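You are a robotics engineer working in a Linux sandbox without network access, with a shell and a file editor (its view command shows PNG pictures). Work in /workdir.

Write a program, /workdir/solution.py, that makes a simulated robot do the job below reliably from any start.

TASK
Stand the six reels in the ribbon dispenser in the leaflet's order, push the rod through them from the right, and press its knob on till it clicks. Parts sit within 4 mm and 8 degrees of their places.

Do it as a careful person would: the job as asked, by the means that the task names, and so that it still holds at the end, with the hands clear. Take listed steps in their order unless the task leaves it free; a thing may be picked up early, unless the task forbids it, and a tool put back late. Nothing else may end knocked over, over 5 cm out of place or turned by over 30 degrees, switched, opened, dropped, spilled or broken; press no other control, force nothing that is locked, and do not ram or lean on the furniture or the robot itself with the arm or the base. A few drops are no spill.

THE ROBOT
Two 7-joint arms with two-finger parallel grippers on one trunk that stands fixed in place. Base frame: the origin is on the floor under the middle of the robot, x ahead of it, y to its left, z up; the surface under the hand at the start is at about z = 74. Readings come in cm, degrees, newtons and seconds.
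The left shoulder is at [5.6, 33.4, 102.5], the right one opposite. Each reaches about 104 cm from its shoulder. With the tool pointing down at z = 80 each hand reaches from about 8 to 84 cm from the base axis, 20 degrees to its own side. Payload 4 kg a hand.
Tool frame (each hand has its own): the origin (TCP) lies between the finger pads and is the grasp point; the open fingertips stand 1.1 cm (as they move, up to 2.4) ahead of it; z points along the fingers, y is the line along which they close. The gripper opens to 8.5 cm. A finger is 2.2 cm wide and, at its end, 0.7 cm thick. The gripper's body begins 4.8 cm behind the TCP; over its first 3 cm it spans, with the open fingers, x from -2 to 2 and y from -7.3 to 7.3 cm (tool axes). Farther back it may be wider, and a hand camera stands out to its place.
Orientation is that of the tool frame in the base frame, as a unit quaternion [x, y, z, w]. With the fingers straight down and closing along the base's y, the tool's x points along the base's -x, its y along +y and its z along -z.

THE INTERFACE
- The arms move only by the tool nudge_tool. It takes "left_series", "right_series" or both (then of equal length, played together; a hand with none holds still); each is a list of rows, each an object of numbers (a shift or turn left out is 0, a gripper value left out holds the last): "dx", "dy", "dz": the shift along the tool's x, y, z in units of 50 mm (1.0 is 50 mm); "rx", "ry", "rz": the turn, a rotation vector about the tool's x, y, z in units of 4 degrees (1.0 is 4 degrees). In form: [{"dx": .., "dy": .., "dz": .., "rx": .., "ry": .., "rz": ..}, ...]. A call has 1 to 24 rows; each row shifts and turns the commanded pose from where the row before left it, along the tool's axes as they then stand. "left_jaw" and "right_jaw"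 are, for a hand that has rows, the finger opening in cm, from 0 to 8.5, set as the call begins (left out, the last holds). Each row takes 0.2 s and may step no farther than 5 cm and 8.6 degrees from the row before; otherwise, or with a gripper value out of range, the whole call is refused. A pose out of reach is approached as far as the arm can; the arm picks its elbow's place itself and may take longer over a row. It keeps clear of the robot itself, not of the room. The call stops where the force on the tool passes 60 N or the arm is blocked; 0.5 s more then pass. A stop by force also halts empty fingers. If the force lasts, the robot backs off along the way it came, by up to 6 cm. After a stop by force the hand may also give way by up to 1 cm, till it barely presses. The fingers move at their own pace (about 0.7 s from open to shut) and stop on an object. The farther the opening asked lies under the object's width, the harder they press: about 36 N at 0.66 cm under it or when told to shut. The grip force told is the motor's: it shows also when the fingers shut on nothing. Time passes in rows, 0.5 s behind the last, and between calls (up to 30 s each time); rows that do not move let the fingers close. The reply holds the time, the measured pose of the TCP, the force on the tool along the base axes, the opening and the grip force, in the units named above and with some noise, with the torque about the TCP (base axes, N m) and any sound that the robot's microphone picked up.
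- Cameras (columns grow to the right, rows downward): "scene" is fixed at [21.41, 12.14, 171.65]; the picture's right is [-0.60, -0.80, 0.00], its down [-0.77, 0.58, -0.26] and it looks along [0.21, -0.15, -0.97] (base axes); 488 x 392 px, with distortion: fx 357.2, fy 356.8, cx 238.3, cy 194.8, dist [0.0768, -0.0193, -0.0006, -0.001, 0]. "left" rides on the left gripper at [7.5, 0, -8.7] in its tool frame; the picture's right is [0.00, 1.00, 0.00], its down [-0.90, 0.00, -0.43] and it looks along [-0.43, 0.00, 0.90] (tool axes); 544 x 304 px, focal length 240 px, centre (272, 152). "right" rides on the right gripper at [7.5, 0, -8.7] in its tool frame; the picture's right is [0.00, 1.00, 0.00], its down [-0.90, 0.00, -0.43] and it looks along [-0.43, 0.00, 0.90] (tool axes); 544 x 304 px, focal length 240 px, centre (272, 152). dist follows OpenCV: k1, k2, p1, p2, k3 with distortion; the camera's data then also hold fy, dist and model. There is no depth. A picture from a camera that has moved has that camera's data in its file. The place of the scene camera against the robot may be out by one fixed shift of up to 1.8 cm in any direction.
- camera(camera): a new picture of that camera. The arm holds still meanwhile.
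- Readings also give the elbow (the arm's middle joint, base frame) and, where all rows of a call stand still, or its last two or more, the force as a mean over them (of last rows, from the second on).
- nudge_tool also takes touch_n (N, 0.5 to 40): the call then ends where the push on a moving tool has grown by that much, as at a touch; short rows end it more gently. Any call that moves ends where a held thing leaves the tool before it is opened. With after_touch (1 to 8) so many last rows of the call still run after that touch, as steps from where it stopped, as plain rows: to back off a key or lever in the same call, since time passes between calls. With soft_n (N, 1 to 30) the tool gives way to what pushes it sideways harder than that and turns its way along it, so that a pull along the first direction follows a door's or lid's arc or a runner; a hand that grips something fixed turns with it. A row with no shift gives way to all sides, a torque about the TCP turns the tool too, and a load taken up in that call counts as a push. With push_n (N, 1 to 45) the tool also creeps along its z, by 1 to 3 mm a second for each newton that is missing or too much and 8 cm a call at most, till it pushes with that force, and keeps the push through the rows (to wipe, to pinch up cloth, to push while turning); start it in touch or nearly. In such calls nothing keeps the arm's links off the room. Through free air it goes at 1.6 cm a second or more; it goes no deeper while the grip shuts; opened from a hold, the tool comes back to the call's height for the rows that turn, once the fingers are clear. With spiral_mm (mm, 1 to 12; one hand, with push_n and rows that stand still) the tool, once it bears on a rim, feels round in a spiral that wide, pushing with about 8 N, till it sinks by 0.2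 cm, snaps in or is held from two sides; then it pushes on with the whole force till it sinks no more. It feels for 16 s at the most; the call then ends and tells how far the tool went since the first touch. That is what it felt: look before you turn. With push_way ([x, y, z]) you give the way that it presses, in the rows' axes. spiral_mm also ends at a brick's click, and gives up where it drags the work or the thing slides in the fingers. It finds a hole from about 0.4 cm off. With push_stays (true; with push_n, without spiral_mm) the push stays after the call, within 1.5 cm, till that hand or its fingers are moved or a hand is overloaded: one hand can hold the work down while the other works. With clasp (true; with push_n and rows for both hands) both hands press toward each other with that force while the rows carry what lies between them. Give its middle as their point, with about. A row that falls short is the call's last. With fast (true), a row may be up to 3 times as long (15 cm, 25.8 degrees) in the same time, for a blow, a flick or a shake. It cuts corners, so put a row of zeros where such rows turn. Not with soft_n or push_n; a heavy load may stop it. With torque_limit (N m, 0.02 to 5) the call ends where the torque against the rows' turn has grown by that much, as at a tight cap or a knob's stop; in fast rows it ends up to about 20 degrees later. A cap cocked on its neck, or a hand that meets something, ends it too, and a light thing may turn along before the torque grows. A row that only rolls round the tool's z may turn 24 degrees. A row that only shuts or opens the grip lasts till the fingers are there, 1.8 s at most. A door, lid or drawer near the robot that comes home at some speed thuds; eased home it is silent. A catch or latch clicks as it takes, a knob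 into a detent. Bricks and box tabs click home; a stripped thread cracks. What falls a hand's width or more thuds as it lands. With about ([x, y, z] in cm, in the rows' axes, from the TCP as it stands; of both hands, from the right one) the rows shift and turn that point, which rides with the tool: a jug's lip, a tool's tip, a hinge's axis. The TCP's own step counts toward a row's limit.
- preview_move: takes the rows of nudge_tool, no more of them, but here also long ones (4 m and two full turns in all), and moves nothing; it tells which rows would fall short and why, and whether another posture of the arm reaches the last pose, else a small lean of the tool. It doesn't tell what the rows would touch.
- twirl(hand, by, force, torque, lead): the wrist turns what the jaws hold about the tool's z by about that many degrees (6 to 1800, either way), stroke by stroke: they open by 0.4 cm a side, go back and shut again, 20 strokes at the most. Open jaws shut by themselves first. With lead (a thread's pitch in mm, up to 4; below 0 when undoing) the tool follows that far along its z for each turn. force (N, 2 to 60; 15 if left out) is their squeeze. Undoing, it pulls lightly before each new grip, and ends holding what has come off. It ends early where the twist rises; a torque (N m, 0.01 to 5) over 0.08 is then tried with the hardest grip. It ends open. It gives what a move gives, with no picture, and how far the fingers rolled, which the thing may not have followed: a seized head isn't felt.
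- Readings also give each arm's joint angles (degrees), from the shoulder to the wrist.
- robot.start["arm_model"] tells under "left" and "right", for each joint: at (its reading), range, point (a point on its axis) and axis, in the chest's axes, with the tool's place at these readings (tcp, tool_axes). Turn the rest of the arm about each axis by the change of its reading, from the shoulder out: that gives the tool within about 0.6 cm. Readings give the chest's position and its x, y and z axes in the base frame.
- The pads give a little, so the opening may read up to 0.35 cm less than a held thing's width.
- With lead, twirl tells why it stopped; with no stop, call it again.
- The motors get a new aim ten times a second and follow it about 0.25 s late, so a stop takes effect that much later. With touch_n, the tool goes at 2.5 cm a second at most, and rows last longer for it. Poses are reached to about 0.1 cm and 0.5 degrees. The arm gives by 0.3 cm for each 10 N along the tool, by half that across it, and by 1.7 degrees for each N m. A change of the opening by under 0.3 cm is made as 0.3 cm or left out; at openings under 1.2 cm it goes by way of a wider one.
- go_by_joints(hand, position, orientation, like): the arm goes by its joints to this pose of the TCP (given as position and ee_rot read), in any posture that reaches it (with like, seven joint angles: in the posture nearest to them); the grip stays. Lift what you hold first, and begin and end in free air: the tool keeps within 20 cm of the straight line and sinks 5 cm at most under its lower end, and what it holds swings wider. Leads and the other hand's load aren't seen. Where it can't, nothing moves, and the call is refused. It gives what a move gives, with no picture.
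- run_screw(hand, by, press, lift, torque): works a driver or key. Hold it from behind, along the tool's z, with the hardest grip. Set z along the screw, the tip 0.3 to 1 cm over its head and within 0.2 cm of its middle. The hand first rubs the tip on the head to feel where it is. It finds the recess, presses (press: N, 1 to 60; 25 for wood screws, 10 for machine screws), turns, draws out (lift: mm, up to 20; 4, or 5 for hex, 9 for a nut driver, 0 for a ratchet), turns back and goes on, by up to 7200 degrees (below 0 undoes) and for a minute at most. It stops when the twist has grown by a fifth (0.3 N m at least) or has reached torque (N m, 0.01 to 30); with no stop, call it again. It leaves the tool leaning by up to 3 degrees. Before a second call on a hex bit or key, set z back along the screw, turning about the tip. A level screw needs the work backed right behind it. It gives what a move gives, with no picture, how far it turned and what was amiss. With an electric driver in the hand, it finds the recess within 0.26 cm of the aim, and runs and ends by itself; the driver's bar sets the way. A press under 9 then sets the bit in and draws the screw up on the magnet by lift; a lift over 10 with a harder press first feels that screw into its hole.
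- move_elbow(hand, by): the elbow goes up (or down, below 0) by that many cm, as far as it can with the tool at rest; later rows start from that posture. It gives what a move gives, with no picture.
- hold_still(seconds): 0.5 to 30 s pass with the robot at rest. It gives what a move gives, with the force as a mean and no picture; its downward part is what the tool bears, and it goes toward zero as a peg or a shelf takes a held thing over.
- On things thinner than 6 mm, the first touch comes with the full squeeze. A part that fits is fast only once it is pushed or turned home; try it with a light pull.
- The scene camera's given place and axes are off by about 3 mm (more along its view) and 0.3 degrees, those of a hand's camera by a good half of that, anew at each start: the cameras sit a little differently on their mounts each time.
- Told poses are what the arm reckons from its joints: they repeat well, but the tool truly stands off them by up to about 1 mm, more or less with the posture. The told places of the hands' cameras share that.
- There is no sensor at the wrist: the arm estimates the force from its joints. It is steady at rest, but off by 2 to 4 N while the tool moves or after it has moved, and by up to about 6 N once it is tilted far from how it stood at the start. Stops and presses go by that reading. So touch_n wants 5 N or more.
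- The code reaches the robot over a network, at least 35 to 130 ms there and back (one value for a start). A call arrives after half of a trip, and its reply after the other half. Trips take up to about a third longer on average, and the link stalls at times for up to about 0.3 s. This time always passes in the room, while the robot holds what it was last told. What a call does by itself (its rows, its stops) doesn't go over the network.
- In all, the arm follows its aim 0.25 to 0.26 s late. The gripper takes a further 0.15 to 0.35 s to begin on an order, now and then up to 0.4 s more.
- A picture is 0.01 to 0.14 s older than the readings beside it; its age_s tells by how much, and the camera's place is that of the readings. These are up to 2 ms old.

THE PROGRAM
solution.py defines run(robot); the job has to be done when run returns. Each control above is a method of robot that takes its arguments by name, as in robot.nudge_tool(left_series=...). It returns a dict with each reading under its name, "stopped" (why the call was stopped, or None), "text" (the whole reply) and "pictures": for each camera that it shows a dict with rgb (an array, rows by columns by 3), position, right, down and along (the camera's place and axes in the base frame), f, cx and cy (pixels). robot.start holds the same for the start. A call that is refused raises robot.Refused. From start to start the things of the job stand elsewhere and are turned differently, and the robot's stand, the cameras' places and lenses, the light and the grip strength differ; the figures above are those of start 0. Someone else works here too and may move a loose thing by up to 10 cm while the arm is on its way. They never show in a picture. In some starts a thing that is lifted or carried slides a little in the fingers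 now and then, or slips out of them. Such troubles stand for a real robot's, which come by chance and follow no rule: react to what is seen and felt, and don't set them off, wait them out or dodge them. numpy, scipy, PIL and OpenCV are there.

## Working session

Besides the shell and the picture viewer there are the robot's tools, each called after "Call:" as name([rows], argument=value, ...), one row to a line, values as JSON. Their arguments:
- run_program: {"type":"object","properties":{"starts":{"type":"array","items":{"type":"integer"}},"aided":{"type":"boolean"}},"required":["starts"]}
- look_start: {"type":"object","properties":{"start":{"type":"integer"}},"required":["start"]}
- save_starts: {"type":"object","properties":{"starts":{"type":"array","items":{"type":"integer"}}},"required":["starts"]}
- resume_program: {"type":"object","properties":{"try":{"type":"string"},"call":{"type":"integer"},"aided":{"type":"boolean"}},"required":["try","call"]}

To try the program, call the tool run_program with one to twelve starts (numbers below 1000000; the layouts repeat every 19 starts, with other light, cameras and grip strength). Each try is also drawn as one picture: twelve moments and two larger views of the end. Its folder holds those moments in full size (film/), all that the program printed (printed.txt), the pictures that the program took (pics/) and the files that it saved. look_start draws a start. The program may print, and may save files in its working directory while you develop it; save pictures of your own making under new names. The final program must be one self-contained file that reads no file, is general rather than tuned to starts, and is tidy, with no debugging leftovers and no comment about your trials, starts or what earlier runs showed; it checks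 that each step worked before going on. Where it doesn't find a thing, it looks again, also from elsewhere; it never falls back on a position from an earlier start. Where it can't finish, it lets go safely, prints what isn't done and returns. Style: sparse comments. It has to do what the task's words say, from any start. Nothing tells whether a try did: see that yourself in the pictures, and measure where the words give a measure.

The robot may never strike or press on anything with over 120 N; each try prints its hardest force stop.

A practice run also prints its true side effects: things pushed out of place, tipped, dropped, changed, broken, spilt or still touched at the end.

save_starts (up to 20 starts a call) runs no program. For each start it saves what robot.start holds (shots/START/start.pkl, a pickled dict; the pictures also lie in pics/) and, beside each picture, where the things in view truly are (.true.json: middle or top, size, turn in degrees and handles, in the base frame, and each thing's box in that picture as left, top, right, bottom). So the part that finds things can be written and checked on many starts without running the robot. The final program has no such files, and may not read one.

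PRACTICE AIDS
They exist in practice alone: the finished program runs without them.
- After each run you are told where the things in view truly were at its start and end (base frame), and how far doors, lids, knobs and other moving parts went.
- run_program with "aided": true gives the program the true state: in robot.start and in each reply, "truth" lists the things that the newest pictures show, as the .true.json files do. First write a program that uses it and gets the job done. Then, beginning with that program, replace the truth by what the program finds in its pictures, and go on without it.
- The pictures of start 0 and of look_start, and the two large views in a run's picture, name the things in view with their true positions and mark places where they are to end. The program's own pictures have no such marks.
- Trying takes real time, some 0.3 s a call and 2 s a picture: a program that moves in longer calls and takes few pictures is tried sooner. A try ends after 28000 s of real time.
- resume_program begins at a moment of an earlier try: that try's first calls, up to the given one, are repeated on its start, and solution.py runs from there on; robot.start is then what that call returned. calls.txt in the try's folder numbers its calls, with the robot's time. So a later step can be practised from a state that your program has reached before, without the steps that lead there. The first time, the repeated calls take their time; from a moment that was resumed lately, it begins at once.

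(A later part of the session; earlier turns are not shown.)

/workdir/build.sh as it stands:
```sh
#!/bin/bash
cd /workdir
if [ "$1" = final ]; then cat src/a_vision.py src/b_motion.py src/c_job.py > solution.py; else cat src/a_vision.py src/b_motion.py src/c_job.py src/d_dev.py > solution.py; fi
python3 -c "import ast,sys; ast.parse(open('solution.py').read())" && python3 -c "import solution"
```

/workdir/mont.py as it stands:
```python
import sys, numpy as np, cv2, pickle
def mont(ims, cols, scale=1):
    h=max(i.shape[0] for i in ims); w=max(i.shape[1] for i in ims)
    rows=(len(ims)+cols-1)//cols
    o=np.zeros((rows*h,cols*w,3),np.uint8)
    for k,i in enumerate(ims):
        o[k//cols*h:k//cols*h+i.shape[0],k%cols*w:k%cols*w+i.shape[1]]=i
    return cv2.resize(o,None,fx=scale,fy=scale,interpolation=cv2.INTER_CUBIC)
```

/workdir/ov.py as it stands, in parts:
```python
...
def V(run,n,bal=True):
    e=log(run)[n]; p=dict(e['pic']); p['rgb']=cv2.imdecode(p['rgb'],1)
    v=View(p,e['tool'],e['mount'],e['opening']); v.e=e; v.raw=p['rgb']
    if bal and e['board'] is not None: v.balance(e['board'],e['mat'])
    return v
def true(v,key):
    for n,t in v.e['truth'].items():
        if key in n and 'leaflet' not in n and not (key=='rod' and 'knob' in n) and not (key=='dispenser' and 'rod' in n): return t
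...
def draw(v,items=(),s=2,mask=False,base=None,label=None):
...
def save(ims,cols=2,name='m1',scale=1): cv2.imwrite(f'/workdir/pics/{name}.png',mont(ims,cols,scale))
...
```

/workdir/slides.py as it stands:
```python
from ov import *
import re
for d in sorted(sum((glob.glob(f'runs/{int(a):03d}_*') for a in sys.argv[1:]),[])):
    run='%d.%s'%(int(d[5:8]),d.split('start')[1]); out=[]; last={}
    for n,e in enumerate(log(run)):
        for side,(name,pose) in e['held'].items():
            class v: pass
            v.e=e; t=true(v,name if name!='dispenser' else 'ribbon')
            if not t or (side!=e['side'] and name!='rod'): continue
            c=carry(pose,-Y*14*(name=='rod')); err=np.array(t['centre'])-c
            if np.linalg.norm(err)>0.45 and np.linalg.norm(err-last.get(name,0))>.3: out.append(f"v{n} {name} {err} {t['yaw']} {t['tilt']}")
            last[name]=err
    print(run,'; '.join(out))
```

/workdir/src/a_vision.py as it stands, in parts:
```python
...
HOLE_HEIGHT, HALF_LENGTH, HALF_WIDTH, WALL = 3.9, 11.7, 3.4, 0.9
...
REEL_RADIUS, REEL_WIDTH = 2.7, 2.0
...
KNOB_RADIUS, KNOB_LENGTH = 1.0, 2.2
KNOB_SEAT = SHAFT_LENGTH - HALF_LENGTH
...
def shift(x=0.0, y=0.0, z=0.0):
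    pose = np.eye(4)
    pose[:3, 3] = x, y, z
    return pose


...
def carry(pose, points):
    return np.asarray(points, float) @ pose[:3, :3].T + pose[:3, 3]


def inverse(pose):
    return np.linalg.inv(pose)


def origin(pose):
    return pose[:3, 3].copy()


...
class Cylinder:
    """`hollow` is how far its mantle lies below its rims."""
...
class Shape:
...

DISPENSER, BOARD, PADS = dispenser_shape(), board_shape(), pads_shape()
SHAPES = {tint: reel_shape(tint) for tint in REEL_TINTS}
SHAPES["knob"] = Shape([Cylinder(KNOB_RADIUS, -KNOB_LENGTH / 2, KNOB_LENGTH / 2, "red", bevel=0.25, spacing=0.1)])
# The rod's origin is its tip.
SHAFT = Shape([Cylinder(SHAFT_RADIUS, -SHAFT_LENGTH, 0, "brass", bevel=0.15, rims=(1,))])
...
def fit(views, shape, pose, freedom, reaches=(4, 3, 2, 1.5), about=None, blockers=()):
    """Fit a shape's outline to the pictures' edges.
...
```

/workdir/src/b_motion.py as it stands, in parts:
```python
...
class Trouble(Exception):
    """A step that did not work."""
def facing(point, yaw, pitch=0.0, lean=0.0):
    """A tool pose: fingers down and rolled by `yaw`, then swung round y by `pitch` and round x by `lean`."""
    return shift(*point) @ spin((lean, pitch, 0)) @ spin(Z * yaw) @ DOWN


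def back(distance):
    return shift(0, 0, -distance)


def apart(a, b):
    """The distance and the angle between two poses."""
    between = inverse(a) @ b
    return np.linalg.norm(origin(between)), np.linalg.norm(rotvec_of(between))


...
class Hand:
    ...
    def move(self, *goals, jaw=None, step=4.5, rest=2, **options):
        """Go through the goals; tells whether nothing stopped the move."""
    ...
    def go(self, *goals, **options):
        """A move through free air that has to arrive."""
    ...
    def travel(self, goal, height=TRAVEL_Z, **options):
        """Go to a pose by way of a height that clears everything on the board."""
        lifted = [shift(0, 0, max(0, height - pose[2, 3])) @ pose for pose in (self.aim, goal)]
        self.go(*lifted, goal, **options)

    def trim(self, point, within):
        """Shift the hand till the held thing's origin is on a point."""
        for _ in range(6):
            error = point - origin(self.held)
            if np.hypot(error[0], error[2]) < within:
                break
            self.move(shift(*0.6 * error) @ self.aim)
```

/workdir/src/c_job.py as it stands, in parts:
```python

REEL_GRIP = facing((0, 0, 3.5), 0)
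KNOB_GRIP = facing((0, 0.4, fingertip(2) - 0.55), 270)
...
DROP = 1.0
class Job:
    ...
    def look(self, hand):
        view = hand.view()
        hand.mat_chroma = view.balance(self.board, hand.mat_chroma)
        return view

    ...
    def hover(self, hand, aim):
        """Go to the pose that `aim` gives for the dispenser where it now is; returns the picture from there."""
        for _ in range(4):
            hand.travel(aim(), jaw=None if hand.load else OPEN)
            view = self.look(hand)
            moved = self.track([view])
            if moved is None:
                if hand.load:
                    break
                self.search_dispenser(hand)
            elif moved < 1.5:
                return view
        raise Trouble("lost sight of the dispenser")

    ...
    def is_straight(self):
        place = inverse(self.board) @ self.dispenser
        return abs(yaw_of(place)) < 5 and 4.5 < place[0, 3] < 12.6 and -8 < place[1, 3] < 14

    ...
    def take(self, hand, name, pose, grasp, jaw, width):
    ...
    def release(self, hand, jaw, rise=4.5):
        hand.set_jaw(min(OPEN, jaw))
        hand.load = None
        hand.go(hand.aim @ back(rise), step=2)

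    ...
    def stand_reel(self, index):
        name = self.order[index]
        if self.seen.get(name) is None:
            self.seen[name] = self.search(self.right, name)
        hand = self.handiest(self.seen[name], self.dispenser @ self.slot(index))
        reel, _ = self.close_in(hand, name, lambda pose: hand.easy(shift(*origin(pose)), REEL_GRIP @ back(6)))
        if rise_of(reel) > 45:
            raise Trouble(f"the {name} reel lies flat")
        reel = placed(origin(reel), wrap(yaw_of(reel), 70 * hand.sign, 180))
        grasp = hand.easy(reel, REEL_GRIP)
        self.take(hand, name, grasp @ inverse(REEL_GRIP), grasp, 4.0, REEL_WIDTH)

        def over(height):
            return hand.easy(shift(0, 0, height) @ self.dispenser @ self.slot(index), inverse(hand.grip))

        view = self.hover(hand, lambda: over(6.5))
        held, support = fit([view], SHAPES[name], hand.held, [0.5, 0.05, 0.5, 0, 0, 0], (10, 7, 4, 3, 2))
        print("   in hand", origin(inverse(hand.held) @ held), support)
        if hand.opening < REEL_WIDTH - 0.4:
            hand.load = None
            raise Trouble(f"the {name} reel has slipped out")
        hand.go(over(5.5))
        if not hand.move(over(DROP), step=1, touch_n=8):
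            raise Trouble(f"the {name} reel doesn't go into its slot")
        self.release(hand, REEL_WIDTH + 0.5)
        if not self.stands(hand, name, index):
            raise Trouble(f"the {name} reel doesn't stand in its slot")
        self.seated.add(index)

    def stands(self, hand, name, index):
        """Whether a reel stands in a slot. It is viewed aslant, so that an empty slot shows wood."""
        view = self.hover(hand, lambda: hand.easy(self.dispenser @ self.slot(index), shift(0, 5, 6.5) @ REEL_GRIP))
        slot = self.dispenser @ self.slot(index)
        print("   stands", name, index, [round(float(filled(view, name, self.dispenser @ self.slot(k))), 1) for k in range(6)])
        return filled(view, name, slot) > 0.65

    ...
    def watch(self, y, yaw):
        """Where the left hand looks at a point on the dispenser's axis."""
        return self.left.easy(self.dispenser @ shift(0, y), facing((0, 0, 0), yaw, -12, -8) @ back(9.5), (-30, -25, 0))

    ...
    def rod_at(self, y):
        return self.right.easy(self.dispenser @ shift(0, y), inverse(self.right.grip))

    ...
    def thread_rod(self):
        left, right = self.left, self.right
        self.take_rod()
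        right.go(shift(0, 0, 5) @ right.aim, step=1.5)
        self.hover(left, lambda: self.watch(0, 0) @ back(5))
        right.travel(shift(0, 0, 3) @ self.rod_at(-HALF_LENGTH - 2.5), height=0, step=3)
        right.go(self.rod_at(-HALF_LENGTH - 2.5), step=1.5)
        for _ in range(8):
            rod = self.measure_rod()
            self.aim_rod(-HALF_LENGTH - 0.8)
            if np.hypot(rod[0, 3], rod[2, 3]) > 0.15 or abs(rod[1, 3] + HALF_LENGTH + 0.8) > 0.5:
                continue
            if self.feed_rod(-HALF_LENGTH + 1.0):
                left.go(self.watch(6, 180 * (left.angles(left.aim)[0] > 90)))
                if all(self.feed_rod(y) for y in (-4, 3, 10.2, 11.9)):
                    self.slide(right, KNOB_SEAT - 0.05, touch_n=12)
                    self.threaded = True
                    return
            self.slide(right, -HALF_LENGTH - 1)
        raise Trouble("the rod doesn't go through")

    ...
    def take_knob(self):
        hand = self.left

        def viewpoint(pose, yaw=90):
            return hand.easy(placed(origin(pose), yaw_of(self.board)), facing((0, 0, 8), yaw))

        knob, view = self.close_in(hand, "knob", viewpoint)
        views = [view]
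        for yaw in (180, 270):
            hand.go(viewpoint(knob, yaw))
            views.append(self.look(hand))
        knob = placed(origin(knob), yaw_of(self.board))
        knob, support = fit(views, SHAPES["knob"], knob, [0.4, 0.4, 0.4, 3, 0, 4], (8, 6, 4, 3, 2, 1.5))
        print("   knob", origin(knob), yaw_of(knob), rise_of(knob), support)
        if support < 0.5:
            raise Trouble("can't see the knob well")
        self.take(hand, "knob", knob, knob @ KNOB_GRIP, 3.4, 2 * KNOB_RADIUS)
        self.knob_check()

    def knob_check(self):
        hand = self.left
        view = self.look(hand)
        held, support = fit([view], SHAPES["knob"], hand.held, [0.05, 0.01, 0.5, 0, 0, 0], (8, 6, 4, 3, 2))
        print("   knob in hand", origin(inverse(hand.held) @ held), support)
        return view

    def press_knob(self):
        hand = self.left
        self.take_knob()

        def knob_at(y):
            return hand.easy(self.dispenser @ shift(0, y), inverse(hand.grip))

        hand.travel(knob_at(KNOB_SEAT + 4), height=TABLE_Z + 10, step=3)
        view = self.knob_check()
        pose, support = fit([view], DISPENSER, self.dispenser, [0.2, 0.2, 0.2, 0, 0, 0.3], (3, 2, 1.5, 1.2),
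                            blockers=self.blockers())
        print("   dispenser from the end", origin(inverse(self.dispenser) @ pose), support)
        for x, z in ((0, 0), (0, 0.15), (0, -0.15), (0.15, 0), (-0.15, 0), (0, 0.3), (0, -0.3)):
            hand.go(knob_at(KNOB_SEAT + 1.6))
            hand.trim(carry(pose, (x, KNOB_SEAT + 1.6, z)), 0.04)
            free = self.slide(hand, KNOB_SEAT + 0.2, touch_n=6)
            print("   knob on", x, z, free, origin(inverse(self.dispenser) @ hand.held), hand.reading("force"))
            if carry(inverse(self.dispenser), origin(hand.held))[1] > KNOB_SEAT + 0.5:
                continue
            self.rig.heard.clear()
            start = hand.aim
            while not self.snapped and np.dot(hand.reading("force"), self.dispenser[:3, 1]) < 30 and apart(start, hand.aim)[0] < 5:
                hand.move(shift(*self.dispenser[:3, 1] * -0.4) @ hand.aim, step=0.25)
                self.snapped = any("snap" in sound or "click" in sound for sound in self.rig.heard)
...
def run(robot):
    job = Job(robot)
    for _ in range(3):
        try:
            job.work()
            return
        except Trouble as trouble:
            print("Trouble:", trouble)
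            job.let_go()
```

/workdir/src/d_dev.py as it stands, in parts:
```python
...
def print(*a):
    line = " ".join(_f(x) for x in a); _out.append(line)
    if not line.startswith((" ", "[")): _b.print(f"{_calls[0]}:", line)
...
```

```bash
cd /workdir && cp -r src src_v1 && python3 - <<'E'
import re
p='src/c_job.py'; s=open(p).read()
def rep(a,b,cnt=1):
    global s
    assert s.count(a)>=1,a
    s=s.replace(a,b) if cnt==0 else s.replace(a,b,cnt)
rep("REEL_GRIP = facing((0, 0, 3.5), 0)","REEL_GRIP = facing((0, 0, 2.8), 0)")
rep("REEL_GRIP @ back(6)))","REEL_GRIP @ back(6.7)))")
rep("shift(0, 5, 6.5) @ REEL_GRIP","shift(0, 5, 7.2) @ REEL_GRIP")
rep('''        view = self.hover(hand, lambda: over(6.5))
        held, support = fit([view], SHAPES[name], hand.held, [0.5, 0.05, 0.5, 0, 0, 0], (10, 7, 4, 3, 2))
        print("   in hand", origin(inverse(hand.held) @ held), support)
        if hand.opening < REEL_WIDTH - 0.4:
            hand.load = None
            raise Trouble(f"the {name} reel has slipped out")
        hand.go(over(5.5))
        if not hand.move(over(DROP), step=1, touch_n=8):
            raise Trouble(f"the {name} reel doesn't go into its slot")
        self.release(hand, REEL_WIDTH + 0.5)
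''','''        self.hover(hand, lambda: over(7))
        hand.go(over(6))
        # A reel that has slid down in the fingers meets the floor early.
        if not hand.move(over(DROP), step=1, touch_n=8) and apart(hand.pose, over(DROP))[0] > 1.4:
            raise Trouble(f"the {name} reel doesn't go into its slot")
        self.release(hand, REEL_WIDTH + 0.5)
''')
rep('''        self.take(hand, "knob", knob, knob @ KNOB_GRIP, 3.4, 2 * KNOB_RADIUS)
        self.knob_check()

    def knob_check(self):
        hand = self.left
        view = self.look(hand)
        held, support = fit([view], SHAPES["knob"], hand.held, [0.05, 0.01, 0.5, 0, 0, 0], (8, 6, 4, 3, 2))
        print("   knob in hand", origin(inverse(hand.held) @ held), support)
        return view
''','''        self.take(hand, "knob", knob, knob @ KNOB_GRIP, 3.4, 2 * KNOB_RADIUS)

    def knob_in_hand(self):
        """Where the held knob is seen, in the tool frame."""
        hand, view = self.left, self.left.view()
        fits = (fit([view], BARE_KNOB, hand.held @ shift(0, y, z), [0.05, 0.3, 0.3, 0, 0, 0])
                for y in (0, -0.25, 0.25, -0.5) for z in (0, -0.25))
        pose, support = max(fits, key=lambda found: found[1])
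        print("   knob in hand", origin(inverse(hand.held) @ pose), support)
        if support < 0.55:
            raise Trouble("the knob isn't seen in the hand")
        return carry(inverse(hand.pose), origin(pose))
''')
rep('''        self.take_knob()

        def knob_at''','''        self.take_knob()
        seen_at = self.knob_in_hand()

        def knob_at''')
rep('''        view = self.knob_check()
        pose, support = fit([view], DISPENSER, self.dispenser, [0.2, 0.2, 0.2, 0, 0, 0.3], (3, 2, 1.5, 1.2),
                            blockers=self.blockers())
        print("   dispenser from the end", origin(inverse(self.dispenser) @ pose), support)
''','''''')
rep('''            hand.go(knob_at(KNOB_SEAT + 1.6))
            hand.trim(carry(pose, (x, KNOB_SEAT + 1.6, z)), 0.04)
''','''            hand.go(knob_at(KNOB_SEAT + 2))
            slid = self.knob_in_hand() - seen_at
            if np.linalg.norm(slid) > 0.14:
                hand.grip, seen_at = shift(*slid) @ hand.grip, seen_at + slid
            hand.go(knob_at(KNOB_SEAT + 1.6))
            hand.trim(carry(self.dispenser, (x, KNOB_SEAT + 1.6, z)), 0.04)
''')
rep('''        right.go(shift(0, 0, 5) @ right.aim, step=1.5)
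        self.hover(left, lambda: self.watch(0, 0) @ back(5))
        right.travel(shift(0, 0, 3) @ self.rod_at(-HALF_LENGTH - 2.5), height=0, step=3)
''','''        right.go(shift(0, 0, self.dispenser[2, 3] + 4.5 - right.held[2, 3]) @ right.aim, step=1.5)
        self.hover(left, lambda: self.watch(0, 0) @ back(5))
        if not self.is_straight():
            raise Trouble("the dispenser has been moved")
        right.go(shift(0, 0, 4.5) @ self.rod_at(-HALF_LENGTH - 2.5), step=3)
''')
rep('''    for _ in range(3):
        try:''','''    for _ in range(4):
        try:''')
open(p,'w').write(s)
p='src/a_vision.py'; s=open(p).read()
rep('''SHAPES["knob"] = Shape([Cylinder(KNOB_RADIUS, -KNOB_LENGTH / 2, KNOB_LENGTH / 2, "red", bevel=0.25, spacing=0.1)])
''','''SHAPES["knob"], BARE_KNOB = knob_shape("red"), knob_shape(None)
''')
rep('''DISPENSER, BOARD, PADS =''','''def knob_shape(tint):
    """Its bore opens toward -y."""
    return Shape([Cylinder(KNOB_RADIUS, -KNOB_LENGTH / 2, KNOB_LENGTH / 2, tint, bevel=0.25, spacing=0.1)])


DISPENSER, BOARD, PADS =''')
open(p,'w').write(s)
E
./build.sh
```

```text
(no output)
```

Call:
run_program(starts=[1,5,9,15,16,17,18,19,20,21,22,23], aided=true)

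```text
start 1: the program ran to its end; ended at 333 s after 193 calls; force stops 0; side effects: none; picture: runs/018_start1/film.png
truly, at the start (base frame, cm): ribbon dispenser middle [51.8, -5.6, 77.3], turned 88.0 degrees; white tulle reel middle [32.1, -27.3, 77.3], turned 2.0 degrees; teal tulle reel middle [30.9, 17.5, 77.3], turned 2.0 degrees; yellow satin reel middle [32.2, -32.5, 77.3], turned 2.0 degrees; pink lace reel middle [31.1, 7.1, 77.3], turned 2.0 degrees; brown velvet reel middle [31.9, -22.1, 77.3], turned 2.0 degrees; purple satin reel middle [31.0, 12.3, 77.3], turned 2.0 degrees; dispenser rod middle [39.4, -11.7, 76.6], turned -178.0 degrees; rod knob middle [38.7, 12.8, 76.2], turned 161.0 degrees; reel project board middle [40.9, -7.2, 75.3], turned -88.0 degrees; dispenser leaflet middle [74.3, 3.0, 87.3], turned -96.0 degrees
truly, at the end (base frame, cm): ribbon dispenser middle [50.9, -5.7, 77.3], turned -89.0 degrees; white tulle reel middle [50.8, 2.8, 78.4], turned 1.0 degrees; teal tulle reel middle [50.9, -0.6, 78.4], turned 1.0 degrees; yellow satin reel middle [50.8, -4.0, 78.5], turned 2.0 degrees; pink lace reel middle [51.1, -7.4, 78.4], turned 1.0 degrees; brown velvet reel middle [51.1, -10.7, 78.5], turned 1.0 degrees; purple satin reel middle [51.2, -14.2, 78.4], turned 1.0 degrees; dispenser rod middle [50.9, -6.9, 78.4], turned -179.0 degrees; rod knob middle [50.5, 7.1, 78.4], turned -179.0 degrees
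GOOD knob-rod 14.01 cpu 8 views 48 END snapped

start 5: the program ran to its end; ended at 469 s after 276 calls; force stops 0; side effects: none; picture: runs/018_start5/film.png
truly, at the start (base frame, cm): ribbon dispenser middle [48.7, 6.2, 77.3], turned 94.0 degrees; white tulle reel middle [28.7, -24.1, 77.3], turned -2.0 degrees; teal tulle reel middle [30.0, 20.7, 77.3], turned -2.0 degrees; yellow satin reel middle [28.6, -29.3, 77.3], turned -2.0 degrees; pink lace reel middle [29.7, 10.3, 77.3], turned -2.0 degrees; brown velvet reel middle [28.8, -18.9, 77.3], turned -2.0 degrees; purple satin reel middle [29.8, 15.5, 77.3], turned -2.0 degrees; dispenser rod middle [36.9, -8.9, 76.6], turned 178.0 degrees; rod knob middle [37.5, 15.5, 76.2], turned 158.0 degrees; reel project board middle [38.6, -4.6, 75.3], turned -92.0 degrees; dispenser leaflet middle [70.2, -8.8, 87.3], turned -101.0 degrees
truly, at the end (base frame, cm): ribbon dispenser middle [49.1, 4.5, 77.3], turned -92.0 degrees; white tulle reel middle [49.3, 13.0, 78.5], turned 178.0 degrees; teal tulle reel middle [49.4, 9.6, 78.5], turned -2.0 degrees; yellow satin reel middle [49.0, 6.2, 78.4], turned 178.0 degrees; pink lace reel middle [49.2, 2.8, 78.4], turned -2.0 degrees; brown velvet reel middle [48.7, -0.6, 78.5], turned 178.0 degrees; purple satin reel middle [48.8, -4.0, 78.5], turned -2.0 degrees; dispenser rod middle [49.0, 3.4, 78.4], turned 178.0 degrees; rod knob middle [37.7, 16.0, 76.2], turned 159.0 degrees; dispenser leaflet middle [70.2, -8.8, 87.3], turned -101.0 degrees; reel project board middle [38.6, -4.6, 75.3], turned -92.0 degrees
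215: Trouble: the knob isn't seen in the hand
241: Trouble: can't find the rod
257: Trouble: can't find the rod
273: Trouble: can't find the rod
BAD knob-rod 17.07 cpu 16 views 66 END NOT DONE

start 9: the program ran to its end; ended at 314 s after 184 calls; force stops 0; side effects: none; picture: runs/018_start9/film.png
truly, at the start (base frame, cm): ribbon dispenser middle [63.7, -5.4, 77.3], turned -89.0 degrees; white tulle reel middle [42.4, -35.5, 77.3], turned -3.0 degrees; teal tulle reel middle [44.8, 9.3, 77.3], turned -3.0 degrees; yellow satin reel middle [42.2, -40.7, 77.3], turned -3.0 degrees; pink lace reel middle [44.2, -1.1, 77.3], turned -3.0 degrees; brown velvet reel middle [42.7, -30.3, 77.3], turned -3.0 degrees; purple satin reel middle [44.5, 4.1, 77.3], turned -3.0 degrees; dispenser rod middle [51.0, -20.5, 76.6], turned 177.0 degrees; rod knob middle [52.2, 3.9, 76.2], turned 157.0 degrees; reel project board middle [52.8, -16.2, 75.3], turned -93.0 degrees
truly, at the end (base frame, cm): ribbon dispenser middle [63.7, -5.6, 77.3], turned -89.0 degrees; white tulle reel middle [63.7, 2.9, 78.4], turned 1.0 degrees; teal tulle reel middle [63.7, -0.5, 78.4], turned 1.0 degrees; yellow satin reel middle [63.8, -3.9, 78.5], turned 1.0 degrees; pink lace reel middle [63.9, -7.3, 78.4], turned 1.0 degrees; brown velvet reel middle [63.7, -10.7, 78.4], turned -179.0 degrees; purple satin reel middle [64.1, -14.1, 78.5], turned 1.0 degrees; dispenser rod middle [63.7, -6.7, 78.4], turned -179.0 degrees; rod knob middle [63.4, 7.3, 78.4], turned -179.0 degrees
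GOOD knob-rod 14.0 cpu 9 views 41 END snapped

start 15: the program ran to its end; ended at 323 s after 188 calls; force stops 0; side effects: none; picture: runs/018_start15/film.png
truly, at the start (base frame, cm): ribbon dispenser middle [48.5, -13.7, 77.3], turned -104.0 degrees; white tulle reel middle [27.4, -36.3, 77.3], turned -3.0 degrees; teal tulle reel middle [29.5, 8.5, 77.3], turned -3.0 degrees; yellow satin reel middle [27.2, -41.5, 77.3], turned -3.0 degrees; pink lace reel middle [29.0, -1.9, 77.3], turned -3.0 degrees; brown velvet reel middle [27.7, -31.1, 77.3], turned -3.0 degrees; purple satin reel middle [29.2, 3.3, 77.3], turned -3.0 degrees; dispenser rod middle [35.9, -21.3, 76.6], turned 177.0 degrees; rod knob middle [36.9, 3.2, 76.2], turned 157.0 degrees; reel project board middle [37.7, -16.9, 75.3], turned -93.0 degrees; dispenser leaflet middle [70.3, -9.6, 87.3], turned -81.0 degrees
truly, at the end (base frame, cm): ribbon dispenser middle [48.0, -13.8, 77.3], turned -93.0 degrees; white tulle reel middle [48.4, -5.4, 78.4], turned 176.0 degrees; teal tulle reel middle [48.4, -8.8, 78.5], turned -3.0 degrees; yellow satin reel middle [48.0, -12.1, 78.5], turned 176.0 degrees; pink lace reel middle [48.0, -15.6, 78.5], turned -3.0 degrees; brown velvet reel middle [47.6, -18.9, 78.5], turned 177.0 degrees; purple satin reel middle [47.6, -22.3, 78.5], turned -3.0 degrees; dispenser rod middle [47.8, -15.0, 78.4], turned 177.0 degrees; rod knob middle [48.6, -1.0, 78.4], turned 177.0 degrees
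GOOD knob-rod 14.02 cpu 7 views 42 END snapped

start 16: the program ran to its end; ended at 318 s after 186 calls; force stops 0; side effects: none; picture: runs/018_start16/film.png
truly, at the start (base frame, cm): ribbon dispenser middle [61.9, -2.2, 77.3], turned -108.0 degrees; white tulle reel middle [44.5, -33.4, 77.3], turned -1.0 degrees; teal tulle reel middle [45.1, 11.4, 77.3], turned -1.0 degrees; yellow satin reel middle [44.4, -38.6, 77.3], turned -1.0 degrees; pink lace reel middle [45.0, 1.0, 77.3], turned -1.0 degrees; brown velvet reel middle [44.6, -28.2, 77.3], turned -1.0 degrees; purple satin reel middle [45.1, 6.2, 77.3], turned -1.0 degrees; dispenser rod middle [52.5, -18.1, 76.6], turned 179.0 degrees; rod knob middle [52.8, 6.3, 76.2], turned 159.0 degrees; reel project board middle [54.1, -13.8, 75.3], turned -91.0 degrees
truly, at the end (base frame, cm): ribbon dispenser middle [62.2, -2.6, 77.3], turned -91.0 degrees; white tulle reel middle [62.4, 5.9, 78.5], turned -1.0 degrees; teal tulle reel middle [62.4, 2.5, 78.5], turned -1.0 degrees; yellow satin reel middle [62.1, -1.0, 78.5], turned 179.0 degrees; pink lace reel middle [62.0, -4.3, 78.5], turned 179.0 degrees; brown velvet reel middle [62.0, -7.7, 78.5], turned 179.0 degrees; purple satin reel middle [62.2, -11.1, 78.5], turned -1.0 degrees; dispenser rod middle [62.2, -3.8, 78.4], turned 179.0 degrees; rod knob middle [62.5, 10.2, 78.4], turned 179.0 degrees
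GOOD knob-rod 14.0 cpu 7 views 42 END snapped

start 17: the program ran to its end; ended at 328 s after 186 calls; force stops 0; side effects: none; picture: runs/018_start17/film.png
truly, at the start (base frame, cm): ribbon dispenser middle [47.1, -8.7, 77.3], turned 108.0 degrees; white tulle reel middle [26.4, -36.2, 77.3], turned -3.0 degrees; teal tulle reel middle [29.1, 8.5, 77.3], turned -3.0 degrees; yellow satin reel middle [26.1, -41.4, 77.3], turned -3.0 degrees; pink lace reel middle [28.5, -1.9, 77.3], turned -3.0 degrees; brown velvet reel middle [26.7, -31.0, 77.3], turned -3.0 degrees; purple satin reel middle [28.8, 3.3, 77.3], turned -3.0 degrees; dispenser rod middle [35.1, -21.3, 76.6], turned 177.0 degrees; rod knob middle [36.5, 3.1, 76.2], turned 156.0 degrees; dispenser leaflet middle [70.9, -8.9, 87.3], turned -79.0 degrees; reel project board middle [37.0, -17.0, 75.3], turned -93.0 degrees
truly, at the end (base frame, cm): ribbon dispenser middle [47.2, -8.6, 77.3], turned -93.0 degrees; white tulle reel middle [47.7, -0.1, 78.5], turned 177.0 degrees; teal tulle reel middle [47.4, -3.5, 78.5], turned 177.0 degrees; yellow satin reel middle [47.1, -6.9, 78.4], turned 177.0 degrees; pink lace reel middle [47.1, -10.3, 78.5], turned -4.0 degrees; brown velvet reel middle [46.8, -13.7, 78.5], turned 177.0 degrees; purple satin reel middle [46.7, -17.1, 78.5], turned -4.0 degrees; dispenser rod middle [47.0, -9.8, 78.4], turned 177.0 degrees; rod knob middle [47.9, 4.2, 78.4], turned 177.0 degrees
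GOOD knob-rod 14.03 cpu 8 views 45 END snapped

start 18: the program ran to its end; ended at 291 s after 167 calls; force stops 0; side effects: none; picture: runs/018_start18/film.png
truly, at the start (base frame, cm): ribbon dispenser middle [63.6, -10.9, 77.3], turned -90.0 degrees; white tulle reel middle [41.1, -38.1, 77.3], turned -3.0 degrees; teal tulle reel middle [43.1, 6.6, 77.3], turned -3.0 degrees; yellow satin reel middle [40.9, -43.3, 77.3], turned -3.0 degrees; pink lace reel middle [42.6, -3.7, 77.3], turned -3.0 degrees; brown velvet reel middle [41.3, -32.9, 77.3], turned -3.0 degrees; purple satin reel middle [42.8, 1.4, 77.3], turned -3.0 degrees; dispenser rod middle [49.6, -23.1, 76.6], turned 177.0 degrees; rod knob middle [50.5, 1.4, 76.2], turned 157.0 degrees; reel project board middle [51.3, -18.7, 75.3], turned -93.0 degrees; dispenser leaflet middle [85.0, -16.2, 87.3], turned -91.0 degrees
truly, at the end (base frame, cm): ribbon dispenser middle [63.6, -10.9, 77.3], turned -90.0 degrees; white tulle reel middle [63.5, -2.3, 78.5], turned -180.0 degrees; teal tulle reel middle [63.7, -5.7, 78.5], turned 0.0 degrees; yellow satin reel middle [63.5, -9.1, 78.5], turned -180.0 degrees; pink lace reel middle [63.7, -12.6, 78.5], turned 0.0 degrees; brown velvet reel middle [63.8, -16.0, 78.4], turned -1.0 degrees; purple satin reel middle [63.8, -19.3, 78.4], turned 0.0 degrees; dispenser rod middle [63.6, -12.1, 78.4], turned -180.0 degrees; rod knob middle [63.6, 2.0, 78.4], turned -180.0 degrees
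GOOD knob-rod 14.1 cpu 8 views 41 END snapped

start 19: the program ran to its end; ended at 292 s after 178 calls; force stops 0; side effects: none; picture: runs/018_start19/film.png
truly, at the start (base frame, cm): ribbon dispenser middle [55.4, -5.5, 77.3], turned -90.0 degrees; white tulle reel middle [37.1, -28.8, 77.3], turned 0.0 degrees; teal tulle reel middle [37.1, 16.0, 77.3], turned 0.0 degrees; yellow satin reel middle [37.1, -34.0, 77.3], turned 0.0 degrees; pink lace reel middle [37.1, 5.6, 77.3], turned 0.0 degrees; brown velvet reel middle [37.1, -23.6, 77.3], turned 0.0 degrees; purple satin reel middle [37.1, 10.8, 77.3], turned 0.0 degrees; dispenser rod middle [44.9, -13.4, 76.6], turned -180.0 degrees; rod knob middle [44.8, 11.1, 76.2], turned 160.0 degrees; reel project board middle [46.4, -9.0, 75.3], turned -90.0 degrees; dispenser leaflet middle [80.2, -8.1, 87.3], turned -92.0 degrees
truly, at the end (base frame, cm): ribbon dispenser middle [55.5, -5.5, 77.3], turned -90.0 degrees; white tulle reel middle [55.4, 3.0, 78.5], turned 180.0 degrees; teal tulle reel middle [55.6, -0.4, 78.5], turned 0.0 degrees; yellow satin reel middle [55.3, -3.8, 78.4], turned 180.0 degrees; pink lace reel middle [55.4, -7.3, 78.5], turned 0.0 degrees; brown velvet reel middle [55.4, -10.7, 78.5], turned 0.0 degrees; purple satin reel middle [55.6, -14.1, 78.5], turned 0.0 degrees; dispenser rod middle [55.4, -6.7, 78.4], turned 180.0 degrees; rod knob middle [55.4, 7.3, 78.4], turned 180.0 degrees
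GOOD knob-rod 14.0 cpu 7 views 41 END snapped

start 20: the program ran to its end; ended at 384 s after 223 calls; force stops 0; side effects: none; picture: runs/018_start20/film.png
truly, at the start (base frame, cm): ribbon dispenser middle [51.8, -5.6, 77.3], turned 88.0 degrees; white tulle reel middle [32.1, -27.3, 77.3], turned 2.0 degrees; teal tulle reel middle [30.9, 17.5, 77.3], turned 2.0 degrees; yellow satin reel middle [32.2, -32.5, 77.3], turned 2.0 degrees; pink lace reel middle [31.1, 7.1, 77.3], turned 2.0 degrees; brown velvet reel middle [31.9, -22.1, 77.3], turned 2.0 degrees; purple satin reel middle [31.0, 12.3, 77.3], turned 2.0 degrees; dispenser rod middle [39.4, -11.7, 76.6], turned -178.0 degrees; rod knob middle [38.7, 12.8, 76.2], turned 161.0 degrees; reel project board middle [40.9, -7.2, 75.3], turned -88.0 degrees; dispenser leaflet middle [74.3, 3.0, 87.3], turned -96.0 degrees
truly, at the end (base frame, cm): ribbon dispenser middle [50.9, -5.2, 77.3], turned -89.0 degrees; white tulle reel middle [50.6, 3.2, 78.4], turned -179.0 degrees; teal tulle reel middle [50.9, 0.0, 78.5], turned 1.0 degrees; yellow satin reel middle [50.7, -3.6, 78.4], turned -179.0 degrees; pink lace reel middle [50.9, -6.8, 78.5], turned -179.0 degrees; brown velvet reel middle [51.1, -10.4, 78.5], turned 1.0 degrees; purple satin reel middle [51.2, -13.8, 78.5], turned 1.0 degrees; dispenser rod middle [50.9, -6.4, 78.4], turned -179.0 degrees; rod knob middle [50.6, 7.6, 78.4], turned -179.0 degrees
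GOOD knob-rod 14.0 cpu 8 views 49 END snapped

start 21: the program ran to its end; ended at 363 s after 209 calls; force stops 0; side effects: none; picture: runs/018_start21/film.png
truly, at the start (base frame, cm): ribbon dispenser middle [49.3, -11.3, 77.3], turned 90.0 degrees; white tulle reel middle [34.3, -32.0, 77.3], turned -1.0 degrees; teal tulle reel middle [35.2, 12.8, 77.3], turned -1.0 degrees; yellow satin reel middle [34.2, -37.2, 77.3], turned -1.0 degrees; pink lace reel middle [35.0, 2.4, 77.3], turned -1.0 degrees; brown velvet reel middle [34.4, -26.8, 77.3], turned -1.0 degrees; purple satin reel middle [35.1, 7.6, 77.3], turned -1.0 degrees; dispenser rod middle [42.4, -16.7, 76.6], turned 179.0 degrees; rod knob middle [42.8, 7.7, 76.2], turned 159.0 degrees; reel project board middle [44.1, -12.4, 75.3], turned -91.0 degrees; dispenser leaflet middle [72.8, -13.2, 87.3], turned -90.0 degrees
truly, at the end (base frame, cm): ribbon dispenser middle [50.5, -11.4, 77.3], turned -91.0 degrees; white tulle reel middle [50.8, -2.8, 78.4], turned -1.0 degrees; teal tulle reel middle [50.7, -6.3, 78.4], turned -1.0 degrees; yellow satin reel middle [50.6, -9.7, 78.5], turned -1.0 degrees; pink lace reel middle [50.5, -13.1, 78.5], turned -1.0 degrees; brown velvet reel middle [50.2, -16.5, 78.5], turned 179.0 degrees; purple satin reel middle [50.4, -20.0, 78.5], turned -1.0 degrees; dispenser rod middle [50.4, -12.6, 78.4], turned 179.0 degrees; rod knob middle [50.7, 1.4, 78.4], turned -1.0 degrees
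GOOD knob-rod 14.0 cpu 8 views 44 END snapped

start 22: the program ran to its end; ended at 333 s after 194 calls; force stops 0; side effects: none; picture: runs/018_start22/film.png
truly, at the start (base frame, cm): ribbon dispenser middle [46.7, -5.4, 77.3], turned 75.0 degrees; white tulle reel middle [27.0, -29.3, 77.3], turned -1.0 degrees; teal tulle reel middle [27.7, 15.5, 77.3], turned -1.0 degrees; yellow satin reel middle [26.9, -34.5, 77.3], turned -1.0 degrees; pink lace reel middle [27.5, 5.1, 77.3], turned -1.0 degrees; brown velvet reel middle [27.1, -24.1, 77.3], turned -1.0 degrees; purple satin reel middle [27.6, 10.3, 77.3], turned -1.0 degrees; dispenser rod middle [35.0, -14.0, 76.6], turned 179.0 degrees; rod knob middle [35.3, 10.5, 76.2], turned 159.0 degrees; reel project board middle [36.7, -9.6, 75.3], turned -91.0 degrees; dispenser leaflet middle [67.8, -19.9, 87.3], turned -93.0 degrees
truly, at the end (base frame, cm): ribbon dispenser middle [46.9, -5.3, 77.3], turned -91.0 degrees; white tulle reel middle [46.9, 3.3, 78.5], turned 179.0 degrees; teal tulle reel middle [47.1, -0.2, 78.4], turned -1.0 degrees; yellow satin reel middle [46.8, -3.5, 78.5], turned 179.0 degrees; pink lace reel middle [47.0, -7.0, 78.5], turned -1.0 degrees; brown velvet reel middle [46.6, -10.4, 78.4], turned 179.0 degrees; purple satin reel middle [46.8, -13.8, 78.5], turned -1.0 degrees; dispenser rod middle [46.8, -6.5, 78.4], turned 179.0 degrees; rod knob middle [47.1, 7.6, 78.4], turned 179.0 degrees
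GOOD knob-rod 14.1 cpu 8 views 44 END snapped

start 23: the program ran to its end; ended at 284 s after 167 calls; force stops 0; side effects: none; picture: runs/018_start23/film.png
truly, at the start (base frame, cm): ribbon dispenser middle [48.4, -22.6, 77.3], turned -90.0 degrees; white tulle reel middle [28.2, -35.4, 77.3], turned -2.0 degrees; teal tulle reel middle [30.1, 9.4, 77.3], turned -2.0 degrees; yellow satin reel middle [28.0, -40.6, 77.3], turned -2.0 degrees; pink lace reel middle [29.7, -1.0, 77.3], turned -2.0 degrees; brown velvet reel middle [28.5, -30.2, 77.3], turned -2.0 degrees; purple satin reel middle [29.9, 4.2, 77.3], turned -2.0 degrees; dispenser rod middle [36.7, -20.3, 76.6], turned 178.0 degrees; rod knob middle [37.6, 4.1, 76.2], turned 157.0 degrees; dispenser leaflet middle [67.4, -25.7, 87.3], turned -89.0 degrees; reel project board middle [38.4, -16.0, 75.3], turned -92.0 degrees
truly, at the end (base frame, cm): ribbon dispenser middle [48.3, -22.5, 77.3], turned -90.0 degrees; white tulle reel middle [48.3, -14.0, 78.5], turned -180.0 degrees; pink lace reel middle [48.5, -24.2, 78.5], turned 0.0 degrees; brown velvet reel middle [48.3, -27.7, 78.5], turned -180.0 degrees; purple satin reel middle [48.5, -31.0, 78.5], turned 0.0 degrees; dispenser rod middle [48.3, -23.7, 78.4], turned -180.0 degrees; rod knob middle [48.2, -9.7, 78.4], turned -180.0 degrees
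GOOD knob-rod 14.0 cpu 7 views 41 END snapped
```

```bash
cd /workdir; grep -n "take_knob" -A14 runs/018_start5/log.txt | head -40; python3 slides.py 18; grep -h "knob in hand" runs/018_*/log.txt | tr '\n' ';'; echo; grep -h "^      !" runs/018_*/log.txt | grep -v snap | cut -c1-200 | head -20
```

```text
79:[161] take_knob
80-   spot v37 knob [37.5  15.69 75.61] yaw -16.8 rise 90.0 TRUE [37.5, 15.5, 76.2] 158.0 93
81-   knob [37.55 15.42 76.27] -2.35 -2.94 0.90
82-[167] take left knob
83-   knob in hand [0.01 0.11 0.21] 0.91
84-   knob in hand [0.01 0.1  0.2 ] 0.92
85-   knob on 0 0 True [ 0.   13.56 -0.06] (-1.60, 5.40, 0.20)
86-   knob in hand [0.01 0.1  0.2 ] 0.94
87-      !189 ["stopped in row 4 (left hand): the force on the tool changed by as much as was asked; the commanded pose now lies on the row's line, as far along as the tool got"]
88-   knob on 0 0.15 False [-0.   13.68  0.15] (-3.00, 1.00, 0.90)
89-   knob in hand [0.01 0.1  0.21] 0.94
90-      !199 ["stopped in row 5 (left hand): the force on the tool changed by as much as was asked; the commanded pose now lies on the row's line, as far along as the tool got"]
91-   knob on 0 -0.15 False [ 0.03 13.34 -0.14] (-2.80, 1.10, 1.10)
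92-   press (-2.50, 4.10, 1.60) ()
93-   press (-2.10, 7.00, 1.40) ()
18.1 
18.15 
18.16 
18.17 
18.18 
18.19 v10 teal [-0.2   0.12 -0.98] 2.0 90; v19 brown [-0.48  0.13 -0.03] -6.0 90
18.20 
18.21 
18.22 v20 brown [-0.37  0.01 -0.97] 175.0 90
18.23 
18.5 v44 knob [ 0.02  1.23 -0.11] 123.0 112; v44 rod [ 0.07 -0.5   0.12] 179.0 90
18.9 
   knob in hand [ 0.01  0.02 -0.03] 0.92;   knob in hand [0.01 0.03 0.  ] 0.87;   knob in hand [0.01 0.08 0.02] 0.94;   knob in hand [0.   0.07 0.01] 0.94;   knob in hand [0.   0.08 0.04] 0.92;   knob in hand [0.   0.05 0.  ] 0.93;   knob in hand [-0.    0.01 -0.06] 0.92;   knob in hand [-0.    0.02 -0.05] 0.92;   knob in hand [ 0.01  0.03 -0.02] 0.94;   knob in hand [ 0.01  0.04 -0.  ] 0.91;   knob in hand [-0.    0.02  0.02] 0.86;   knob in hand [-0.   -0.03  0.04] 0.83;   knob in hand [0.01 0.12 0.04] 0.94;   knob in hand [0.01 0.11 0.04] 0.92;   knob in hand [-0.01  0.05  0.08] 0.93;   knob in hand [-0.    0.04  0.07] 0.89;   knob in hand [0.   0.09 0.09] 0.90;   knob in hand [0.   0.09 0.1 ] 0.88;   knob in hand [-0.    0.12  0.11] 0.91;   knob in hand [-0.   0.1  0.1] 0.91;   knob in hand [0.01 0.11 0.21] 0.91;   knob in hand [0.01 0.1  0.2 ] 0.92;   knob in hand [0.01 0.1  0.2 ] 0.94;   knob in hand [0.01 0.1  0.21] 0.94;   knob in hand [-0.02 -0.95 -0.76] 0.51;   knob in hand [ 0.01  0.06 -0.08] 0.89;   knob in hand [ 0.02  0.08 -0.06] 0.91;
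      !16 ["stopped in row 3 (right hand): the force on the tool changed by as much as was asked; the commanded pose now lies on the row's line, as far along as the tool got"]
      !189 ["stopped in row 4 (left hand): the force on the tool changed by as much as was asked; the commanded pose now lies on the row's line, as far along as the tool got"]
      !199 ["stopped in row 5 (left hand): the force on the tool changed by as much as was asked; the commanded pose now lies on the row's line, as far along as the tool got"]
      !217 ["stopped in row 5 (left hand): the force on the tool changed by as much as was asked; the commanded pose now lies on the row's line, as far along as the tool got"]
```

```bash
cd /workdir && sed -n 60,125p runs/018_start5/log.txt | cut -c1-200; python3 - <<'E'
from ov import *
ims=[]
for n in range(40,46):
    v=V('18.5',n); print(n,true(v,'knob'),true(v,'rod')['centre'] if true(v,'rod') else None, [origin(h[1]) for h in v.e['held'].values()])
    ims.append(draw(v,s=1.3,label=n))
save(ims,2)
E
```

```text
[108] take right rod
   follow_dispenser (v27) ([49.02  5.66 78.41] yaw -2.1 rise -0.0, 0.73) TRUE [49.0, 5.7, 77.3] -92.0 0
   follow_dispenser (v28, v29) ([49.01  5.63 78.41] yaw -2.0 rise -0.0, 0.73) TRUE [49.0, 5.7, 77.3] -92.0 0
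   rod to dispenser [  0.02 -14.27  -0.02] -0.35 0.21 0.95 change [ 0.04 -0.11  0.02]
   aimed 7 [ -0.03 -12.49  -0.04] 0.23 -0.04
   follow_dispenser (v30, v31) ([49.    5.63 78.41] yaw -2.0 rise -0.0, 0.72) TRUE [49.0, 5.7, 77.3] -92.0 0
   rod to dispenser [ -0.04 -12.42  -0.13] 0.37 -0.42 0.90 change [-0.03  0.07 -0.09]
   aimed 7 [  0.04 -12.44  -0.  ] -0.21 -0.09
   follow_dispenser (v32) ([49.15  5.61 78.41] yaw -2.0 rise -0.0, 0.74) TRUE [49.0, 5.7, 77.3] -92.0 0
   fed -10.70 True 0.15 [ -0.1  -10.73   0.11] -0.23 -0.00
   follow_dispenser (v33) ([49.36  5.66 78.41] yaw -2.0 rise -0.0, 0.70) TRUE [49.0, 5.7, 77.3] -92.0 0
   fed -4 True 0.22 [-0.43 -3.97  0.04] -0.21 -0.09
   follow_dispenser (v34) ([49.35  5.66 78.41] yaw -2.0 rise -0.0, 0.69) TRUE [49.0, 5.7, 77.3] -92.0 0
   fed 3 True 0.02 [-0.42  2.91  0.09] -0.25 -0.09
   follow_dispenser (v35) ([49.35  5.66 78.41] yaw -2.0 rise -0.0, 0.69) TRUE [49.0, 5.7, 77.3] -92.0 0
   fed 10.20 True 0.00 [-0.46 10.28  0.11] -0.25 -0.00
   follow_dispenser (v36) ([49.34  5.66 78.41] yaw -2.0 rise -0.0, 0.69) TRUE [48.9, 5.7, 77.3] -92.0 0
   fed 11.90 True 0.02 [-0.47 11.89  0.07] -0.21 -0.09
[161] press_knob
[161] take_knob
   spot v37 knob [37.5  15.69 75.61] yaw -16.8 rise 90.0 TRUE [37.5, 15.5, 76.2] 158.0 93
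   knob [37.55 15.42 76.27] -2.35 -2.94 0.90
[167] take left knob
   knob in hand [0.01 0.11 0.21] 0.91
   knob in hand [0.01 0.1  0.2 ] 0.92
   knob on 0 0 True [ 0.   13.56 -0.06] (-1.60, 5.40, 0.20)
   knob in hand [0.01 0.1  0.2 ] 0.94
      !189 ["stopped in row 4 (left hand): the force on the tool changed by as much as was asked; the commanded pose now lies on the row's line, as far along as the tool got"]
   knob on 0 0.15 False [-0.   13.68  0.15] (-3.00, 1.00, 0.90)
   knob in hand [0.01 0.1  0.21] 0.94
      !199 ["stopped in row 5 (left hand): the force on the tool changed by as much as was asked; the commanded pose now lies on the row's line, as far along as the tool got"]
   knob on 0 -0.15 False [ 0.03 13.34 -0.14] (-2.80, 1.10, 1.10)
   press (-2.50, 4.10, 1.60) ()
   press (-2.10, 7.00, 1.40) ()
   press (-2.70, 10.10, 1.60) ()
   press (-2.80, 14.20, 2.00) ()
   press (-2.00, 17.10, 2.50) ()
   press (-2.40, 20.00, 2.60) ()
   press (-2.20, 17.90, 1.80) ()
   press (-1.90, 20.20, 1.80) ()
   press (-2.30, 22.90, 2.80) ()
   press (-2.00, 16.50, 0.00) ()
   press (-2.30, 20.10, 0.90) ()
   press (-2.10, 21.60, 0.80) ()
   press (-2.00, 24.70, 1.30) ()
   knob in hand [-0.02 -0.95 -0.76] 0.51
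Trouble: the knob isn't seen in the hand
[215] let_go
      !217 ["stopped in row 5 (left hand): the force on the tool changed by as much as was asked; the commanded pose now lies on the row's line, as far along as the tool got"]
[224] search_dispenser right
   find_dispenser (v45) ([49.02  4.44 78.41] yaw -2.2 rise 0.0, 0.73) TRUE [49.1, 4.5, 77.3] -92.0 0
   spot v45 white None TRUE [49.3, 13.0, 78.5] 178.0 90
   spot v45 brown None TRUE [48.7, -0.6, 78.5] 178.0 90
   spot v45 pink None TRUE [49.2, 2.8, 78.4] -2.0 90
   spot v45 purple None TRUE [48.8, -4.0, 78.5] -2.0 90
   spot v45 teal None TRUE [49.4, 9.6, 78.5] -2.0 90
   spot v45 yellow None TRUE [49.0, 6.2, 78.4] 178.0 90
   spot v45 knob [37.66 16.32 75.61] yaw 104.6 rise 90.0 TRUE [37.7, 16.0, 76.2] 159.0 93
   spot v45 rod None TRUE [49.0, 3.4, 78.4] 178.0 90
[229] straighten
   follow_dispenser (v46) ([49.13  4.42 78.41] yaw -2.3 rise 0.0, 0.63) TRUE [49.1, 4.5, 77.3] -92.0 0
[231] thread_rod
[231] take_rod
[231] search right rod
   spot v47 rod None TRUE [49.0, 3.4, 78.4] 178.0 90
   spot v48 rod None TRUE [49.0, 3.4, 78.4] 178.0 90
40 {'name': 'rod knob', 'centre': [37.6, 15.5, 76.3], 'size': [2.0, 2.0, 2.2], 'yaw': 165.0, 'tilt': 93, 'foot_top_z': [75.1, 77.6]} [48.9, 4.6, 78.4] [array([37.61, 15.42, 76.27]), array([49.34, 18.55, 78.46])]
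41 {'name': 'rod knob', 'centre': [49.9, 20.7, 78.5], 'size': [2.0, 2.0, 2.2], 'yaw': 180.0, 'tilt': 90, 'foot_top_z': [77.3, 79.7]} [48.9, 4.6, 78.4] [array([49.91, 20.54, 78.47]), array([49.34, 18.53, 78.45])]
42 {'name': 'rod knob', 'centre': [49.9, 20.6, 78.5], 'size': [2.0, 2.0, 2.2], 'yaw': 180.0, 'tilt': 90, 'foot_top_z': [77.3, 79.7]} [48.8, 4.6, 78.4] [array([49.93, 20.47, 78.47]), array([49.32, 18.55, 78.44])]
43 {'name': 'rod knob', 'centre': [49.8, 20.6, 78.5], 'size': [2.0, 2.0, 2.2], 'yaw': 180.0, 'tilt': 90, 'foot_top_z': [77.3, 79.7]} [48.9, 4.3, 78.4] [array([49.88, 20.54, 78.44]), array([49.38, 18.25, 78.46])]
44 {'name': 'rod knob', 'centre': [49.9, 21.8, 78.3], 'size': [2.0, 2.0, 2.2], 'yaw': 123.0, 'tilt': 112, 'foot_top_z': [76.8, 79.9]} [49.0, 3.3, 78.5] [array([49.88, 20.57, 78.41]), array([49.5 , 17.79, 78.32])]
45 {'name': 'rod knob', 'centre': [37.7, 16.0, 76.2], 'size': [2.0, 2.0, 2.2], 'yaw': 159.0, 'tilt': 93, 'foot_top_z': [75.0, 77.4]} [49.0, 3.4, 78.4] []
```

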